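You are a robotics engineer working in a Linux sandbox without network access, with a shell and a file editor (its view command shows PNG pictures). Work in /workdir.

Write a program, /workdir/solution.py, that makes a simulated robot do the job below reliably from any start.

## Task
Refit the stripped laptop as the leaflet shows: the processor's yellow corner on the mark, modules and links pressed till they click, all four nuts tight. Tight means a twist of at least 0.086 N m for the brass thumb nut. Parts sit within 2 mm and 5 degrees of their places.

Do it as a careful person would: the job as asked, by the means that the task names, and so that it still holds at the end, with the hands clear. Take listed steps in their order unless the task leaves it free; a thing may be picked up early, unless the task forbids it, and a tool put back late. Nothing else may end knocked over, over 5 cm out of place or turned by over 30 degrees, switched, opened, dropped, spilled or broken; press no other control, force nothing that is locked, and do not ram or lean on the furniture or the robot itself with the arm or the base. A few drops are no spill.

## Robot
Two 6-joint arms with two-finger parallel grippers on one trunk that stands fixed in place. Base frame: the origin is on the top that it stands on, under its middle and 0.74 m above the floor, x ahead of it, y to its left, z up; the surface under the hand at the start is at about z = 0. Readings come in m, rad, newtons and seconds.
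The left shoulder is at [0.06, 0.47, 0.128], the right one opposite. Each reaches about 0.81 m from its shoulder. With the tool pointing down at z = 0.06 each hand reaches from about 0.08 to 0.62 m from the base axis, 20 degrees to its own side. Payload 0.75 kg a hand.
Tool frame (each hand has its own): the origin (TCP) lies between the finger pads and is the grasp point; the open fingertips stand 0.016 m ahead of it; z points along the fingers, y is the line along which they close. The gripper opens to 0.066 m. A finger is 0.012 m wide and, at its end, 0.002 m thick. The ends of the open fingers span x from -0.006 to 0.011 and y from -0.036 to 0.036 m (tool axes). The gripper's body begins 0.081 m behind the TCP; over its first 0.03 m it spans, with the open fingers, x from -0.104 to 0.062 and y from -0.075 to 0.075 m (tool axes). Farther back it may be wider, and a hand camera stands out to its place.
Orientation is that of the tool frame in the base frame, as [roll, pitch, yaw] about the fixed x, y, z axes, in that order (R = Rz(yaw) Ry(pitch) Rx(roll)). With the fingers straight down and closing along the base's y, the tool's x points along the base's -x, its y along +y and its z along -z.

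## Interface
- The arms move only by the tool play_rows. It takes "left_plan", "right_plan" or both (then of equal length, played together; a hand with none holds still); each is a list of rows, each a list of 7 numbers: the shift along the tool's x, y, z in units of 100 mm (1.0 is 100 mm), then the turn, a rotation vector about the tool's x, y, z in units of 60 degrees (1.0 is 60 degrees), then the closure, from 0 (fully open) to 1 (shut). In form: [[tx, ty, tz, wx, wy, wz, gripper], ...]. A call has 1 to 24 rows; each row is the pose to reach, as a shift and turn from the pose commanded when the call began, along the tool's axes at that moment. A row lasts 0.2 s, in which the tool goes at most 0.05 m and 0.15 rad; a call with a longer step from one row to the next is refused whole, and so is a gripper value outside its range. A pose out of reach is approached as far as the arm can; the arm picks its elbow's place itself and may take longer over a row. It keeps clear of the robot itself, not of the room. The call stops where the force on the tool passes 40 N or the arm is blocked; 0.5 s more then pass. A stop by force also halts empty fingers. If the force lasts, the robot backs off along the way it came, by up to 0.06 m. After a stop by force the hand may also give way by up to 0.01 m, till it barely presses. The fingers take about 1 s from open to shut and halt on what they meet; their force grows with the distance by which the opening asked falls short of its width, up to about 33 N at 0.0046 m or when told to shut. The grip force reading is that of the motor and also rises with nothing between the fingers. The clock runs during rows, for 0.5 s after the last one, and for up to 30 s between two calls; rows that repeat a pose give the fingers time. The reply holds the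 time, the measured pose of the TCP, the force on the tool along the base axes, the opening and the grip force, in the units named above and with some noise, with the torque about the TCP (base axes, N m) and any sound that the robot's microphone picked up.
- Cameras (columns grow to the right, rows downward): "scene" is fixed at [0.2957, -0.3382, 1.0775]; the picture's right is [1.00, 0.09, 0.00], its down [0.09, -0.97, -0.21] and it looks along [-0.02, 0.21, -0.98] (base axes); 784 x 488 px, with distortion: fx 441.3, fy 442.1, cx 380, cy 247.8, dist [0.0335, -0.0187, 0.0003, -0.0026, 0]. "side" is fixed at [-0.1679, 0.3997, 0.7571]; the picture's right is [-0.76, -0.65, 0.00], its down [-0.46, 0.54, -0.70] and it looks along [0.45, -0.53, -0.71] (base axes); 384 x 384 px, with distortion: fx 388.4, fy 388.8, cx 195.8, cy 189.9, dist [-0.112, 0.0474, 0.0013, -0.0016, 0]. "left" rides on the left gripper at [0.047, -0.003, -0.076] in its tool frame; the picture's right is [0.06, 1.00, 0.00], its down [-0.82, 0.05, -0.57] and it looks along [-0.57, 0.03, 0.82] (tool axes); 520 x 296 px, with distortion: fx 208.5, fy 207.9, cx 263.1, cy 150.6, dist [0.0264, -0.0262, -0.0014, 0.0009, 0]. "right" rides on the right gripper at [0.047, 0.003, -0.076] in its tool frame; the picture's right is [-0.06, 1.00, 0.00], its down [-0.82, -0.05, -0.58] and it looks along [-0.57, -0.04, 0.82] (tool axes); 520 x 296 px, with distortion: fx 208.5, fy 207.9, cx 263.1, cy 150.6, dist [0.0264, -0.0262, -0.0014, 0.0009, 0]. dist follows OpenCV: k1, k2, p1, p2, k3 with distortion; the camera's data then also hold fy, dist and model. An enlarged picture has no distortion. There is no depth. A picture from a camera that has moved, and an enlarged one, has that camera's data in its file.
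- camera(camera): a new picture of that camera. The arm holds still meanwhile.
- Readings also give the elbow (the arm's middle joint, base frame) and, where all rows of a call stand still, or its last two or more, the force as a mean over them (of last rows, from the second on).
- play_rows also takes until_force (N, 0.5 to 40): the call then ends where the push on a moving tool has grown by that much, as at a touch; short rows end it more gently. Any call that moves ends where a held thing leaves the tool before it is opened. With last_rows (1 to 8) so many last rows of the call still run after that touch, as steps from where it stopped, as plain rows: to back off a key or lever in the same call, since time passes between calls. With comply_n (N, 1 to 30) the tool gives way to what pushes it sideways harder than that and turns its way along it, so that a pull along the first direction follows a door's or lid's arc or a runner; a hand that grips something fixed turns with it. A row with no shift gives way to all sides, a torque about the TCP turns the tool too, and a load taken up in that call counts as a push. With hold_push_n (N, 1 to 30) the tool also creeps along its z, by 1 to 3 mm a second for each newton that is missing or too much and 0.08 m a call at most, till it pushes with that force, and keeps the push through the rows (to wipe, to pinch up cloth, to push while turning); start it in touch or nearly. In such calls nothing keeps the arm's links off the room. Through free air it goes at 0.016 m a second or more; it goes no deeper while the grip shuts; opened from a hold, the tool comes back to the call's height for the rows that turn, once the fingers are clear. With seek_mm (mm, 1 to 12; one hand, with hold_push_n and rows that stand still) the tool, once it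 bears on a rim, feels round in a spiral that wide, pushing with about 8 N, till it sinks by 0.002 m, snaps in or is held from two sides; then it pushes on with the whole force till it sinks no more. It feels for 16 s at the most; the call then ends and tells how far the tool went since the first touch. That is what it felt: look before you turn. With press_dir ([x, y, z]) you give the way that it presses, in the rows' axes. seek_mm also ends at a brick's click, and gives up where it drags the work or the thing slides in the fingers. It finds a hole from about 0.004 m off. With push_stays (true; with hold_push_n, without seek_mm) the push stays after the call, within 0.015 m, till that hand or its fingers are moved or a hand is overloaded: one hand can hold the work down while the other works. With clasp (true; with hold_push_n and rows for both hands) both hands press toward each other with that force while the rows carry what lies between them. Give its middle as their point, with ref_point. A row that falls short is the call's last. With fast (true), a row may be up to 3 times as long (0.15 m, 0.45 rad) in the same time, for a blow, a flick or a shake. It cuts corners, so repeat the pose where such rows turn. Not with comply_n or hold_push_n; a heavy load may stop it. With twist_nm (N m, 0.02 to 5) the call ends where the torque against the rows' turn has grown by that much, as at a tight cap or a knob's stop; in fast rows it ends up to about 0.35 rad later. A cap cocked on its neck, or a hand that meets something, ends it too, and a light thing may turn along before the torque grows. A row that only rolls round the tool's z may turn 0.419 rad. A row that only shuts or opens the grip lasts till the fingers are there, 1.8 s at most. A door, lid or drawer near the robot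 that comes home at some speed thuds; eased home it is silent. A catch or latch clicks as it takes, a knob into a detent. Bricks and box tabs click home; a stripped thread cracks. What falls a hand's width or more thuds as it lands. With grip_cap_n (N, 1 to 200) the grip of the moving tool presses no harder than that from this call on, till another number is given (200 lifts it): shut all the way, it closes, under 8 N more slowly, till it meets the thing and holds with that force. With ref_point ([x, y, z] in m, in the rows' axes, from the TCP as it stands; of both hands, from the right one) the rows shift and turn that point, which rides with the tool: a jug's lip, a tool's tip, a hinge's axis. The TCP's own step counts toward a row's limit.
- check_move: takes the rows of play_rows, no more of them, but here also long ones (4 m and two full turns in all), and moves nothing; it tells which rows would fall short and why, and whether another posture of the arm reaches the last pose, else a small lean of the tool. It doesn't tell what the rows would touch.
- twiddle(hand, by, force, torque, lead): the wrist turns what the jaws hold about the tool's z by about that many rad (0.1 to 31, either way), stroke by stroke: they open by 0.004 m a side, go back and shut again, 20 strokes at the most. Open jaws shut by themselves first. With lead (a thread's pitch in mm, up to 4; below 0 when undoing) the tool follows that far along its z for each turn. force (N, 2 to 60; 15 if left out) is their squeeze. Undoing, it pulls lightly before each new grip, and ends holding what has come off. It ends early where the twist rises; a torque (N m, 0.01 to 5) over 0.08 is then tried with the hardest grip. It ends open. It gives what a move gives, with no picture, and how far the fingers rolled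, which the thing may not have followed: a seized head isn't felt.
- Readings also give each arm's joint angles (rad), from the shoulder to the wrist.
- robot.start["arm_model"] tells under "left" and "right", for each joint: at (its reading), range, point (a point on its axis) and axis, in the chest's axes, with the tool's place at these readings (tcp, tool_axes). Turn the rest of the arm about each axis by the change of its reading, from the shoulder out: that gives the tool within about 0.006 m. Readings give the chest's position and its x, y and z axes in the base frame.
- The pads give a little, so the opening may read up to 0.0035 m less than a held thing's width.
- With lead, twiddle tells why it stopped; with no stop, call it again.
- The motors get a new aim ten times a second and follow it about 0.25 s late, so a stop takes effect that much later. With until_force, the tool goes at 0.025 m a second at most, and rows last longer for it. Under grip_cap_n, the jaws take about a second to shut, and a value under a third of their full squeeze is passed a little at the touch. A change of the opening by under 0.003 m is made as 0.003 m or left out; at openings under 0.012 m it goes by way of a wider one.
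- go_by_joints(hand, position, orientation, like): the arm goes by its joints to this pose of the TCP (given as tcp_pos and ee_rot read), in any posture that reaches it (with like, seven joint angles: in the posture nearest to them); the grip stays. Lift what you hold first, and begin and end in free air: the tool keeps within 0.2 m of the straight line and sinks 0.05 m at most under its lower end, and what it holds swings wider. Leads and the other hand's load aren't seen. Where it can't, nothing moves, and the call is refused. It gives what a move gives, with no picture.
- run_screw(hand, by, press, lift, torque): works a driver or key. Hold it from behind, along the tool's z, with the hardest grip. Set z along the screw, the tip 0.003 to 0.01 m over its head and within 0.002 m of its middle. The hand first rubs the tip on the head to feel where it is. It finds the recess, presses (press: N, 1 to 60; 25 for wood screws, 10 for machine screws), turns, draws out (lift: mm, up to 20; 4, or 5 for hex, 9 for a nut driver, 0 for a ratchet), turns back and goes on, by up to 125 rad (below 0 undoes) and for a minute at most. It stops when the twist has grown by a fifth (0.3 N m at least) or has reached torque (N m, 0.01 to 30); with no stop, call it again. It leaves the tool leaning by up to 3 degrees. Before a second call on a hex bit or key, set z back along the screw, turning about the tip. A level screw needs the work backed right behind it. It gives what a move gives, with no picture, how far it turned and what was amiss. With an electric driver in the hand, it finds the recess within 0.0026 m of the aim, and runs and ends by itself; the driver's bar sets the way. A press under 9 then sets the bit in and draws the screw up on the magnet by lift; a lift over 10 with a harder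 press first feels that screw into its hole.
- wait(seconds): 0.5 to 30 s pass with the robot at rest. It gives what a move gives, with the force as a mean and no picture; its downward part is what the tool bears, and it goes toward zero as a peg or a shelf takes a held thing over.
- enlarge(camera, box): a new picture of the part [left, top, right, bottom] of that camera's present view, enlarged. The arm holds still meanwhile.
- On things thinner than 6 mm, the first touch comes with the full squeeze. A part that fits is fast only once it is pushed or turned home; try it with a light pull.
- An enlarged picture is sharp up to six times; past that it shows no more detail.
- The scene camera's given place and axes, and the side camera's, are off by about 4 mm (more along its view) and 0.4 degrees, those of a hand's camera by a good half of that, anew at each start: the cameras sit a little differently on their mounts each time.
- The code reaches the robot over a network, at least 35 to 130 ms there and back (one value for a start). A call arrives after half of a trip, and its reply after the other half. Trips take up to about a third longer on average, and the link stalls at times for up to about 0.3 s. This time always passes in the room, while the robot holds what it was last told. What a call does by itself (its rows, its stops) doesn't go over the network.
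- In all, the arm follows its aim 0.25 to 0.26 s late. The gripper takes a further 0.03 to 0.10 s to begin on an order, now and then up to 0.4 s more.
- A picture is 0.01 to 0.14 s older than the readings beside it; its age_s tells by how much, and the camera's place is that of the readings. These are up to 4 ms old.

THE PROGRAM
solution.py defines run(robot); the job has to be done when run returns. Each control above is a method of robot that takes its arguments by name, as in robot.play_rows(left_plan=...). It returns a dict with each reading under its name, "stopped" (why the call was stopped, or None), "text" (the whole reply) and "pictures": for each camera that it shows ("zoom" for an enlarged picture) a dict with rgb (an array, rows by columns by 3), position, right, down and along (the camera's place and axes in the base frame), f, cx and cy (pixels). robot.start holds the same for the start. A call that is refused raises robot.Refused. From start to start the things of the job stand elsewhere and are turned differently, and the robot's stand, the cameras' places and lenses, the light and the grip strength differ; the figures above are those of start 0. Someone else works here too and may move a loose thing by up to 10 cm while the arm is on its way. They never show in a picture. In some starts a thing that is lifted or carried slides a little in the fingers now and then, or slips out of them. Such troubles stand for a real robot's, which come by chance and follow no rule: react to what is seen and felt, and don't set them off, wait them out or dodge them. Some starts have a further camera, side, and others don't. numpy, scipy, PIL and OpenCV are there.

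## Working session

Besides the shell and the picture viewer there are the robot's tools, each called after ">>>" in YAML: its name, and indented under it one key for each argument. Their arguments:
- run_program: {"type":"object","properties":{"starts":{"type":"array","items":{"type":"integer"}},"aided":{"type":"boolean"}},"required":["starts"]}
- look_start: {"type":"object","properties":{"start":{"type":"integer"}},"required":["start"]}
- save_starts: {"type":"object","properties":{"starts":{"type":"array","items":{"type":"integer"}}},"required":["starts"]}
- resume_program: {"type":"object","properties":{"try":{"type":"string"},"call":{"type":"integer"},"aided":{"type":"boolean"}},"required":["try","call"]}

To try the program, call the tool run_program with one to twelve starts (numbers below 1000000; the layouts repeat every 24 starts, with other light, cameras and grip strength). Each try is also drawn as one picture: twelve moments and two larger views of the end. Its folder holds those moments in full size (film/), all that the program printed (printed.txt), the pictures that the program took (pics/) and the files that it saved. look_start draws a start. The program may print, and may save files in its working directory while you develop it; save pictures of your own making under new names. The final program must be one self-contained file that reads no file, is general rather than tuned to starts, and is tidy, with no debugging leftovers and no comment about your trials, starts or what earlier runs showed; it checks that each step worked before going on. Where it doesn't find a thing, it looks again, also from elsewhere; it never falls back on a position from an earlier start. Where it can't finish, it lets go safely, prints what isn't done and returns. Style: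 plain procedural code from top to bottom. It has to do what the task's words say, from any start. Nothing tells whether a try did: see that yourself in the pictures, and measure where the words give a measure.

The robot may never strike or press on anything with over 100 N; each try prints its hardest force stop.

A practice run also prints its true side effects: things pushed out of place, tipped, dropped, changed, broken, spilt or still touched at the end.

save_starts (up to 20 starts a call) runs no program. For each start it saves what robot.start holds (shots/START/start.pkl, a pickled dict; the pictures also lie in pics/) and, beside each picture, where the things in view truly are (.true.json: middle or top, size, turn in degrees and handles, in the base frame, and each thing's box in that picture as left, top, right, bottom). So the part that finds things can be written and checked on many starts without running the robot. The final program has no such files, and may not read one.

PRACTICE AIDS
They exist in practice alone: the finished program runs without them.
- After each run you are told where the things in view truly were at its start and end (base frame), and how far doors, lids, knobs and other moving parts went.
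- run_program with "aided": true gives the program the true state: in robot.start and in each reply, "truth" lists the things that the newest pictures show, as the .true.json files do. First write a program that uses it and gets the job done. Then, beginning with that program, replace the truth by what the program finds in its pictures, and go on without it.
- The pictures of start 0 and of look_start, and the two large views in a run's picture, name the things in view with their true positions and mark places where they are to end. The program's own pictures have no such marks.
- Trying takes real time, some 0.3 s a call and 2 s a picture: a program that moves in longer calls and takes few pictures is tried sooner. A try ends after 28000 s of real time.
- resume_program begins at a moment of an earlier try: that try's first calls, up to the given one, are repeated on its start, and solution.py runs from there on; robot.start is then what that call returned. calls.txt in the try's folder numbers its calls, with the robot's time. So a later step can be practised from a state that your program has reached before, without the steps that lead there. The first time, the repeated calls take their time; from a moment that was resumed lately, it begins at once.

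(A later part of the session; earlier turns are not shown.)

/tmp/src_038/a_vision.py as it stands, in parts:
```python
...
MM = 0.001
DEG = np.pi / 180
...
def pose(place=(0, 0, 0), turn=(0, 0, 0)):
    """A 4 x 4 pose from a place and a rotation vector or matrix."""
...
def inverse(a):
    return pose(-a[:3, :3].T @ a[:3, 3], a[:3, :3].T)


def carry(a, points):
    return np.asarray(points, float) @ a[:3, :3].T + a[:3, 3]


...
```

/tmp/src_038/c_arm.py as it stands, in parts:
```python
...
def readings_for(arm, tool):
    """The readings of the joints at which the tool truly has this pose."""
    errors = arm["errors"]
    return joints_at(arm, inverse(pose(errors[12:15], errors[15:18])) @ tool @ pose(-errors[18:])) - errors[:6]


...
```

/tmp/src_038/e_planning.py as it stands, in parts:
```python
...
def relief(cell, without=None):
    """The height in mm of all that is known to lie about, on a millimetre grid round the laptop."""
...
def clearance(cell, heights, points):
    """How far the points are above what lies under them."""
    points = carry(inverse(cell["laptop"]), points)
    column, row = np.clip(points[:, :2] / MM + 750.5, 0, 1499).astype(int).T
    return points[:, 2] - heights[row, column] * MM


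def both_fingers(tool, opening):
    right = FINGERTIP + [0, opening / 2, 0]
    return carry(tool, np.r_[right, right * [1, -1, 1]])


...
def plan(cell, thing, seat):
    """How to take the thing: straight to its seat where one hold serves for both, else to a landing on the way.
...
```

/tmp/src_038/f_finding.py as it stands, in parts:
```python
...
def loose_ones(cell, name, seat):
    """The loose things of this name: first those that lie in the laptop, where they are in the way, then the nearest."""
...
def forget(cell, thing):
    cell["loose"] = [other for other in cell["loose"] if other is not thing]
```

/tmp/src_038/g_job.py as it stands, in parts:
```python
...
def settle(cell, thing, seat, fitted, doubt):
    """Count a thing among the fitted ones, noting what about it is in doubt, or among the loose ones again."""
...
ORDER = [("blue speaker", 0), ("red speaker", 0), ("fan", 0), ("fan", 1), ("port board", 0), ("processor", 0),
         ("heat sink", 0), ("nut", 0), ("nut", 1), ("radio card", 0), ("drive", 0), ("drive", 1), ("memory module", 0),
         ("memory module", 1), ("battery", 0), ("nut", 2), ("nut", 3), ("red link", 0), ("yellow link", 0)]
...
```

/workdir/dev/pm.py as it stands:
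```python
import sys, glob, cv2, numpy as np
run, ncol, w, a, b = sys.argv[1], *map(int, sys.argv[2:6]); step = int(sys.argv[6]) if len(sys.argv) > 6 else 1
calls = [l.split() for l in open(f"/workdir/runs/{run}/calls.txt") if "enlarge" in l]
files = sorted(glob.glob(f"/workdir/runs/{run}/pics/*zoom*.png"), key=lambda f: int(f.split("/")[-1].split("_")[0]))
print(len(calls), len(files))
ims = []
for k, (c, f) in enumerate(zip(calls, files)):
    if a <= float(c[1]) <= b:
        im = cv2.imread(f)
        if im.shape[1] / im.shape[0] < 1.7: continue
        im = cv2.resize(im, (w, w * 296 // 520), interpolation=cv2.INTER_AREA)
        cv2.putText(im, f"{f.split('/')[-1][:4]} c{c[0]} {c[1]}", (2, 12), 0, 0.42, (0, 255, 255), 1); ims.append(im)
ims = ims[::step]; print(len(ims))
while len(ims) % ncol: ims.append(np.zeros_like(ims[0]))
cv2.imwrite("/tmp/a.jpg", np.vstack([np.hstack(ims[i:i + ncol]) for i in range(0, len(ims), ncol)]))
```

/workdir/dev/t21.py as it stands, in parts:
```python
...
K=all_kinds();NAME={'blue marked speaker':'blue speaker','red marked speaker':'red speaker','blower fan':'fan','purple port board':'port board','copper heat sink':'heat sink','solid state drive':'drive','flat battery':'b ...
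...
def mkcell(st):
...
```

View /tmp/a.jpg

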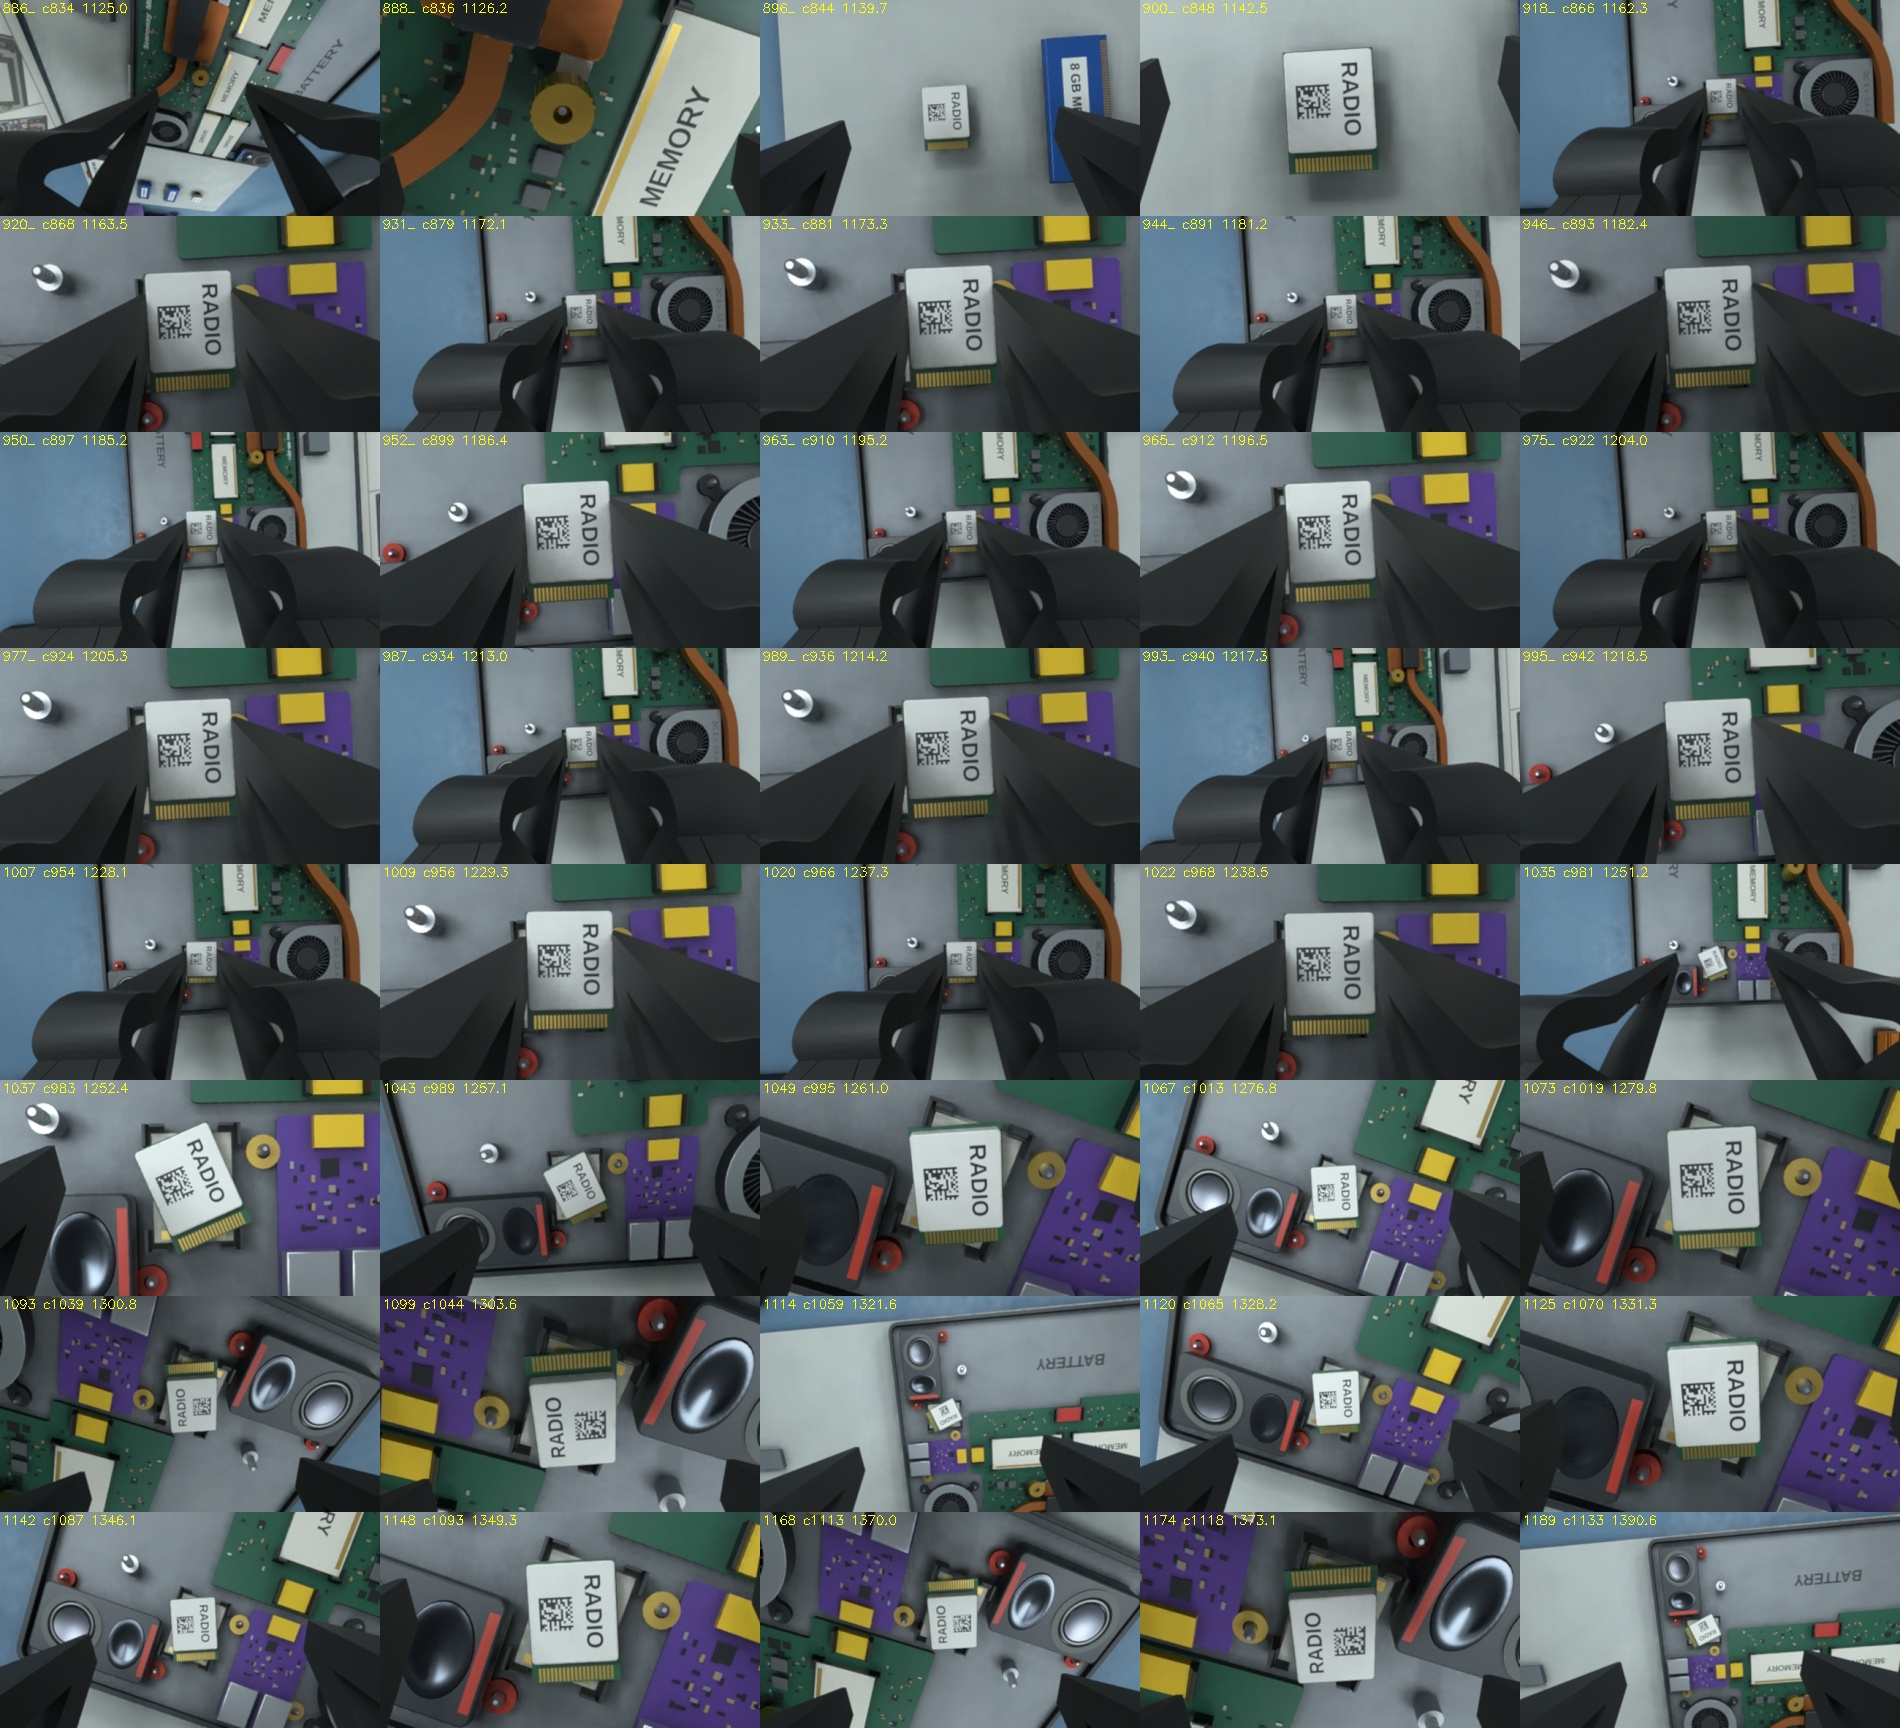

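```bash
cd /workdir && python dev/pm.py 038_start83 6 310 2230 3000; python - <<'EOF'
exec(open("/workdir/dev/t21.py").read().split("if __name__")[0])
cell=mkcell(10)
for m,k in ORDER:
    if m=="radio card": break
    seat=cell['laptop']@pose(np.array(K[m]['seats'][k])*MM); th=(loose_ones(cell,m,seat)+[None])[0]
    if th: forget(cell,th)
    if m=='nut': seat[2,3]=0.0298
    settle(cell,dict(kind=K[m]),seat,True,None)
seat=cell['laptop']@pose(np.array(K["radio card"]['seats'][0])*MM); th=loose_ones(cell,"radio card",seat)[0]
w=plan(cell,th,seat); print(w["arm"]["hand"],w["lean"]/DEG,w["cost"],w["final"],w["hold"].round(3), readings_for(w["arm"],seat@w["hold"]))
H=relief(cell,th); print(clearance(cell,H,both_fingers(seat@w["hold"],w["width"])).round(4)*1000)
print((carry(inverse(cell["laptop"]),both_fingers(seat@w["hold"],w["width"]))/MM).round(1))
EOF
```

```text
525 525
81
right 35.0 2.5530140007344957 True [[-0.8  0.  -0.6  0. ]
 [ 0.   1.   0.   0. ]
 [ 0.6  0.  -0.8  0. ]
 [ 0.   0.   0.   1. ]] [ 0.4 -0.1  2.5  1.   0.7  1.2]
[ 1.7  7.7  4.7 10.7  7.6 13.6  5.4 11.4  9.6 15.6 13.2 16.2 10.3 16.3 16.2 22.2 20.6 23.6  1.7  7.7  4.7 10.7  7.6 13.6  5.4 11.4  9.6 15.6 13.2 19.2 10.3  4.3 16.2 10.2 20.6 26.6]
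[[116.8 -20.5  24.7]
 [116.8 -18.3  24.7]
 [112.6 -20.5  27.7]
 [112.6 -18.3  27.7]
 [108.5 -20.5  30.6]
 [108.5 -18.3  30.6]
 [122.  -20.5  28.4]
 [122.  -15.6  28.4]
 [116.  -20.5  32.6]
 [116.  -15.6  32.6]
 [110.9 -20.5  36.2]
 [110.9 -15.6  36.2]
 [129.  -20.5  33.3]
 [129.  -12.   33.3]
 [120.6 -20.5  39.2]
 [120.6 -12.   39.2]
 [114.2 -20.5  43.6]
 [114.2 -12.   43.6]
 [116.8 -41.4  24.7]
 [116.8 -43.6  24.7]
 [112.6 -41.4  27.7]
 [112.6 -43.6  27.7]
 [108.5 -41.4  30.6]
 [108.5 -43.6  30.6]
 [122.  -41.4  28.4]
 [122.  -46.3  28.4]
 [116.  -41.4  32.6]
 [116.  -46.3  32.6]
 [110.9 -41.4  36.2]
 [110.9 -46.3  36.2]
 [129.  -41.4  33.3]
 [129.  -49.9  33.3]
 [120.6 -41.4  39.2]
 [120.6 -49.9  39.2]
 [114.2 -41.4  43.6]
 [114.2 -49.9  43.6]]
```

View /tmp/a.jpg

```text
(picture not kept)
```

```bash
cd /workdir && cat src/g_job.py
```

```text
# ------------------------------------------------------------------ taking and putting

def close_look(cell, arm, thing, margin):
    return look(cell, arm, corners(thing["kind"]["model"], thing["pose"], margin))


def spot(cell, thing, way):
    """Go over the thing and see just how it lies. Returns whether it is there."""
    arm = way["arm"]
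    travel(cell, arm, raised(thing["pose"] @ way["hold"] @ pose([0, 0, -0.03]), 0.025))
    set_opening(cell, arm, WIDEST)
    view = close_look(cell, arm, thing, 0.025)
    found = [(kind, *each) for kind in cell["kinds"].values() if kind["name"] == thing["kind"]["name"]
             for each in [recognise([view], kind, thing["pose"], 0.012), *sightings(view, kind, thing["pose"][:3, 3], 0.02, 1)]]
    kind, place, score = max(found, key=lambda each: each[2])
    if score > LIKELY:
        thing.update(kind=kind, pose=right_way_round(view, kind, place))
    return score > LIKELY


def grip(cell, arm, tool, width):
    """Come down to tool and shut the fingers. Returns whether they have met a thing of this width; else they open again."""
    opening = WIDEST * (1 - arm["closure"])
    if steer(cell, arm, raised(tool, 2.5 * MM), 1.5 * MM):
        lower(cell, arm, tool, 0)
    if norm(miss(arm, tool)[:2]) > 3 * MM or miss(arm, tool)[2] > 1.5 * MM:
        return False
    set_opening(cell, arm, 0)
    if -4 * MM < arm["opening"] - width < 0.27 * width:
        return True
    set_opening(cell, arm, opening)
    return False


def take(cell, thing, way):
    """Grip the thing and lift it. Returns whether the hand holds it."""
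    arm = way["arm"]
    travel(cell, arm, raised(thing["pose"] @ way["hold"], 0.022))
    view = close_look(cell, arm, thing, 0.008)
    place, score = match([view], thing["kind"]["model"], thing["pose"], [0.002] * 3 + [0.01, 0.01, 0.03], 0.004)
    if score < 0.25:
        return False
    thing["pose"] = place
    set_opening(cell, arm, way["opening"])
    if grip(cell, arm, place @ way["hold"], way["width"]):
        arm.update(held=thing, hold=inverse(place) @ true_tool(arm), width=arm["opening"] + 1.2 * MM, origin=place)
        arm["hold"] = arm["hold"] @ pose([0, inverse(arm["hold"])[1, 3] - inverse(way["hold"])[1, 3], 0])
        cell["rests"].append((thing["kind"]["sole"], place))
        forget(cell, thing)
    move(cell, arm, raised(true_tool(arm), 0.03), pace=0.008)
    if arm["force"][2] < -10:
        put_back(cell, arm)
    return holding(arm)


def holding(arm):
    """Whether the fingers still have their thing between them."""
    if arm["held"] and arm["opening"] < 0.5 * arm["width"]:
        lose(arm)
    return arm["held"] is not None


def check_hold(cell, arm):
    """See how the thing sits in the fingers, and where the hand is over the laptop. Returns whether the laptop was seen."""
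    thing = arm["held"]
    model = thing["kind"]["model"]
    view = look(cell, arm)
    seen = learn(arm, view, cell["bench"], cell["laptop"], [(model, true_tool(arm, view["q"]) @ inverse(arm["hold"]))])
    thing["pose"] = true_tool(arm) @ inverse(arm["hold"])
    view = close_look(cell, arm, thing, 0.008)
    tool = true_tool(arm, view["q"])
    guess = tool @ inverse(arm["hold"])
    place, score = match([view], model, guess, [1 * MM, 1 * MM, 0.4 * MM, 0.02, 0.02, 0.02], 0.003)
    if score < 0.5:
        slid = match([view], model, guess, [0.005] * 3 + [0.15] * 3, 0.01)
        place, score = slid if slid[1] > score + 0.1 else (place, score)
    if score > 0.25:
        arm["hold"] = inverse(place) @ tool
    return seen


def land(cell, arm, tool, entry):
    """Come down from over tool till something bears the hand, past pins or guides that begin at the height entry."""
    steer(cell, arm, raised(tool, entry + 3 * MM), 1.1 * MM)
    lower(cell, arm, tool, 0.012)


def put(cell, arm, goal, entry=0.0, slack=0.006, attempts=range(8)):
    """Set the held thing down at goal, in later attempts a little to one side or another.

    Returns whether it came down to within slack; the hand still grips it."""
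    for attempt in attempts:
        travel(cell, arm, raised(goal @ arm["hold"], entry + 0.016))
        if not holding(arm):
            return False
        if not check_hold(cell, arm) or attempt % 3 == 2:
            travel(cell, arm, raised(goal @ arm["hold"], 0.07))
            if not check_hold(cell, arm):
                continue
            travel(cell, arm, raised(goal @ arm["hold"], entry + 0.016))
        aside = about(2, 2.4 * attempt)[:3, 0] * 0.8 * MM * (attempt > 1)
        land(cell, arm, pose(aside) @ goal @ arm["hold"], entry)
        off = miss(arm, goal @ arm["hold"])
        if not holding(arm) or (off[2] < slack and norm(off[:2]) < 2.9 * MM):
            return holding(arm)
    return False


def let_go(cell, arm):
    """Open the fingers where they are, as far as there is room, and rise. Returns the thing."""
    thing, arm["held"] = arm["held"], None
    thing["pose"] = true_tool(arm) @ inverse(arm["hold"])
    relax(cell, arm)
    set_opening(cell, arm, roomiest(cell, relief(cell), true_tool(arm), arm["width"], (12, 8, 5))[0])
    move(cell, arm, raised(true_tool(arm), 0.03), pace=0.008)
    return thing


def put_back(cell, arm):
    """Leave what the hand still holds where it was taken from."""
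    if holding(arm):
        travel(cell, arm, raised(arm["origin"] @ arm["hold"], 0.016))
        land(cell, arm, arm["origin"] @ arm["hold"], 0)
    if holding(arm):
        cell["loose"].append(let_go(cell, arm))


def turn_over(cell, arm, goal):
    """Swing the held part past upright and let it topple onto its foot. It has to be looked for after that."""
    if travel(cell, arm, goal @ arm["hold"]):
        put_back(cell, arm)
    elif holding(arm):
        let_go(cell, arm)


def inspect(cell, arm, thing, seat):
    """Measure how a thing that was just let go lies: how far beside and above its seat, how much turned and tilted."""
    model = thing["kind"]["model"]
    set_opening(cell, arm, WIDEST)
    learn(arm, look(cell, arm), cell["bench"], cell["laptop"], [(model, thing["pose"])])
    view = close_look(cell, arm, thing, 0.01)
    found = [match([view], model, guess, [0.003] * 3 + [0.04] * 3, 0.004) for guess in (seat, thing["pose"])]
    thing["pose"], score = max(found, key=by_score)
    off = gap(seat, thing["pose"])
    return np.array([norm(off[:2]), off[2], abs(off[5]), norm(off[3:5])]) if score > LIKELY else np.full(4, np.inf)


# ------------------------------------------------------------------ pressing and screwing

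SEATED, IN_SOCKET = (1.7 * MM, 2.6 * MM, 3.5 * DEG, 3.5 * DEG), (1.0 * MM, 4 * MM, 3 * DEG, 7 * DEG)
STROKE, PITCH, NUT_GRIP = 2.75, 0.7 * MM, 35.3 * MM
# The wrist reads about 0.035 N m of its own friction beside the nut's twist, which grows by TWIST_RATE a radian.
TWIST_RATE, TIGHT = 0.2, 0.145


def press(cell, arm, thing, seat):
    """Press on the middle of a module or link with the shut fingertips till it clicks. Returns the arm that did it."""
    top = (0, 0, thing["kind"]["model"]["high"][2] / MM, 0, False, 0)
    ways = [(each, seat @ hold_for(top, flip, lean), 3 * lean ** 2 + 0.4 * (each is not arm))
            for each in cell["arms"] for flip in np.arange(4) * np.pi / 2 for lean in LEANS]
    arm, tool, _ = min(ways, key=lambda way: way[2] + strain(cell, *way[:2]) + 0.1 * norm(gap(true_tool(way[0]), way[1])))
    set_opening(cell, arm, 0)
    for slack in (1.3, 1.3, 1.6, 2, 2.5):
        travel(cell, arm, raised(tool, 0.018))
        learn(arm, look(cell, arm), cell["bench"], cell["laptop"], [(thing["kind"]["model"], thing["pose"])])
        land(cell, arm, tool, 1 * MM)
        if norm(miss(arm, tool)[:2]) < slack * MM:
            break
    for _ in range(9):
        if "snap" in cell["heard"] or arm["force"][2] > 29 or push(cell, arm, 4):
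            break
    relax(cell, arm)
    move(cell, arm, raised(tool, 0.025), pace=0.008)
    return arm


def seat_part(cell, arm, seat):
    """Lay the held part on its seat, and press it home if it is one that clicks. Returns whether it is there to stay."""
    thing, kind = arm["held"], arm["held"]["kind"]
    cell["heard"] = []
    put(cell, arm, seat, kind["entry"], (3.2 if kind["clicks"] else 2.2) * MM)
    if not holding(arm):
        return False
    off = inspect(cell, arm, let_go(cell, arm), seat)
    for _ in range(2):
        if kind["clicks"] and "snap" not in cell["heard"] and all(off < IN_SOCKET):
            arm = press(cell, arm, thing, seat)
            off = inspect(cell, arm, thing, seat)
    done = "snap" in cell["heard"] if kind["clicks"] else all(off < SEATED)
    settle(cell, thing, seat, done, None if all(off < SEATED) else "true in its socket")
    return done


def settle(cell, thing, seat, fitted, doubt):
    """Count a thing among the fitted ones, noting what about it is in doubt, or among the loose ones again."""
    if not fitted:
        cell["loose"].append(thing)
        return
    u, v, height = gap(cell["laptop"], seat)[:3] / MM
    for outline, foot, top, colour in thing["kind"]["prisms"]:
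        cell["prisms"].append((outline + [u, v], foot + height, top + height, colour))
    cell["bench"] = laptop_shape(cell["prisms"])
    cell["fitted"].append(thing)
    cell["doubts"] += [f"a {thing['kind']['name']} may not be {doubt}"] if doubt else []


def screwed(seat, turn):
    """The motion of a nut that is turned down by this angle on the stud at seat."""
    return pose(seat[:3, 3] - [0, 0, PITCH * turn / (2 * np.pi)], [0, 0, -turn]) @ pose(-seat[:3, 3])


def wound_to(arm, seat, tool, wrist):
    """The tool's pose, turned about the stud so that the last joint has this angle."""
    return pose(seat[:3, 3], [0, 0, readings_for(arm, tool)[5] - wrist]) @ pose(-seat[:3, 3]) @ tool


def stroke(cell, arm, seat, angle, **options):
    """Turn the held nut down its stud by this angle. Returns why that was stopped, or None."""
    start, turns = true_tool(arm), np.linspace(0, angle, int(abs(angle) / 0.135) + 2)[1:]
    return play(cell, arm, [readings_for(arm, screwed(seat, turn) @ start) + arm["lead"] for turn in turns], **options)


def withstands_pull(cell, arm):
    """Whether a light pull leaves the hand where it is; else it has risen by some millimetres."""
    start = true_tool(arm)
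    for _ in range(16):
        if miss(arm, start)[2] > 4 * MM or push(cell, arm, -2.5):
            break
        if arm["force"][2] < -6.5:
            return not relax(cell, arm)
    return False


def thread_on(cell, arm, seat):
    """Set the held nut on its stud and give it a first turn. Returns whether the thread has taken.

    A nut that slides all the way down the stud is upside down."""
    for attempt in range(9):
        goal = wound_to(arm, seat, seat @ arm["hold"], -STROKE) @ inverse(arm["hold"])
        if put(cell, arm, goal, attempts=[attempt]) and miss(arm, goal @ arm["hold"])[2] > -6 * MM:
            stroke(cell, arm, seat, STROKE - arm["q"][5])
        if holding(arm) and miss(arm, goal @ arm["hold"])[2] < -6 * MM:
            arm["held"]["upside down"] = True
            relax(cell, arm)
            move(cell, arm, raised(true_tool(arm), 0.02), pace=0.004)
            return False
        if not holding(arm) or withstands_pull(cell, arm):
            return holding(arm)
    return False


def grip_anew(cell, arm, seat, wrist):
    """Let go of the nut, wind the wrist back over it and take it by its upper part. Returns whether it is held."""
    tool = wound_to(arm, seat, pose([*seat[:2, 3], NUT_GRIP]) @ hold_for((0, 0, 0, 0, False, 0), 0, 0), wrist)
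    relax(cell, arm)
    set_opening(cell, arm, arm["width"] + 8.5 * MM)
    for attempt in range(5):
        move(cell, arm, raised(true_tool(arm), 0.015), raised(tool, 0.016))
        if attempt:
            learn(arm, look(cell, arm), cell["bench"], cell["laptop"])
        if grip(cell, arm, tool, arm["width"]):
            return True
    return False


def wring(cell, arm, seat):
    """Ease a nut back and turn it on again in small steps, as much farther as its twist falls short.

    Returns whether it was tight both on the way and at the end, which a mere snag is not, and the highest twist."""
    step, twists, running = 0.045, [0.0], 0.0
    stroke(cell, arm, seat, -9 * step)
    for count in range(1, 29):
        if arm["q"][5] > STROKE + 0.2 or stroke(cell, arm, seat, step):
            break
        twists.append(arm["twist"])
        running = np.mean(twists[:7][-5:]) + 5 * step * TWIST_RATE
        if count > 9 + max(TIGHT + 0.035 - running, 0) / (step * TWIST_RATE) and np.mean(twists[-3:]) > TIGHT:
            return running > TIGHT, max(twists)
    return False, max(twists)


def tighten(cell, arm, seat):
    """Turn the nut down, stroke by stroke, and wring it once it meets its seat. Returns whether it is tight."""
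    met = False
    for _ in range(22):
        if not (met and -2.55 < arm["q"][5] < 1.5) and not grip_anew(cell, arm, seat, -1.0 if met else -STROKE):
            return False
        if met:
            tight, highest = wring(cell, arm, seat)
            if tight:
                return True
            met = highest > 0.11
        else:
            met = stroke(cell, arm, seat, STROKE - arm["q"][5], twist_nm=0.08)
    return False


def screw_on(cell, arm, seat):
    """Screw the held nut down on its stud. Returns whether it has gone on."""
    thing = arm["held"]
    if not thread_on(cell, arm, seat):
        put_back(cell, arm)
        return False
    tight = tighten(cell, arm, seat)
    seat = pose([*seat[:2, 3], NUT_FOOT * MM], seat[:3, :3])
    arm.update(held=thing, hold=inverse(seat) @ true_tool(arm))
    on_stud = inspect(cell, arm, let_go(cell, arm), seat)[0] < 3 * MM or tight
    settle(cell, thing, seat, on_stud, None if tight else "tight")
    return on_stud


# ------------------------------------------------------------------ the job

ORDER = [("blue speaker", 0), ("red speaker", 0), ("fan", 0), ("fan", 1), ("port board", 0), ("processor", 0),
         ("heat sink", 0), ("nut", 0), ("nut", 1), ("radio card", 0), ("drive", 0), ("drive", 1), ("memory module", 0),
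         ("memory module", 1), ("battery", 0), ("nut", 2), ("nut", 3), ("red link", 0), ("yellow link", 0)]


def fetch(cell, thing, seat):
    """Take a loose thing for this seat. Returns the way in which it is held, or None."""
    way = plan(cell, thing, seat)
    way = way and spot(cell, thing, way) and plan(cell, thing, seat)
    if way and take(cell, thing, way):
        return way
    if way:
        thing.setdefault("misses", []).append(thing["pose"] @ way["hold"])
    if not way or len(thing["misses"]) > 2:
        forget(cell, thing)
        cell["mirages"].append(thing)
    return None


def fit_part(cell, name, number):
    """Bring a part of this name to its seat, by way of a new hold where one won't do. Returns whether that worked.

    One that gets lost is looked for at once, even if there are others, since it may have fallen in their way."""
    seat, things, searches = cell["laptop"] @ pose(np.array(cell["kinds"][name]["seats"][number]) * MM), [], 0
    for _ in range(20):
        if len(loose_ones(cell, name, seat)) < max(len(things), 1) and searches < 8:
            search(cell, name)
            searches += 1
        things = loose_ones(cell, name, seat)
        way = things and fetch(cell, things[0], seat)
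        if way and not way["final"]:
            put(cell, way["arm"], way["goal"])
            if holding(way["arm"]):
                thing = let_go(cell, way["arm"])
                cell["loose"].append({"kind": thing["kind"], "pose": levelled(thing["pose"]), **way.get("after", {})})
        elif way and things[0]["kind"]["overturned"]:
            turn_over(cell, way["arm"], way["goal"])
        elif way and (screw_on if name == "nut" else seat_part)(cell, way["arm"], seat):
            return True
    return False


def get_ready(cell):
    """Find the laptop and the parts, and learn the arms' errors. Returns whether that worked."""
    for outward in PARKS:
        for arm in cell["arms"]:
            park(cell, arm, outward)
        view = find_laptop(cell)
        if view:
            survey_table(cell, view)
            return all(calibrate(cell, arm) or calibrate(cell, arm) for arm in cell["arms"])
    return False


def run(robot):
    cell = {"robot": robot, "arms": [new_arm(robot.start, hand) for hand in HANDS], "kinds": all_kinds(),
            "scene": as_view(robot.start["pictures"]["scene"]), "mat": shape(mat_prisms(), 50), "prisms": laptop_prisms(),
            "bench": laptop_shape(laptop_prisms()), "loose": [], "fitted": [], "sightings": [], "mirages": [], "rests": [],
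            "leaflet": (0.0, 0.26), "heard": [], "doubts": []}
    to_do = list(ORDER)
    try:
        if get_ready(cell):
            search(cell, *dict(ORDER))
            while to_do and fit_part(cell, *to_do[0]):
                to_do.pop(0)
    except robot.Refused as refusal:
        print("The robot refused a call:", refusal)
    for arm in sorted(cell["arms"], key=lambda arm: not arm["busy"]):
        with suppress(robot.Refused):
            put_back(cell, arm)
            park(cell, arm)
    left = cell["doubts"] + [f"a {name} is not fitted" for name, _ in to_do]
    print("Not done: " + "; ".join(left) if left else "All parts are fitted.")
```

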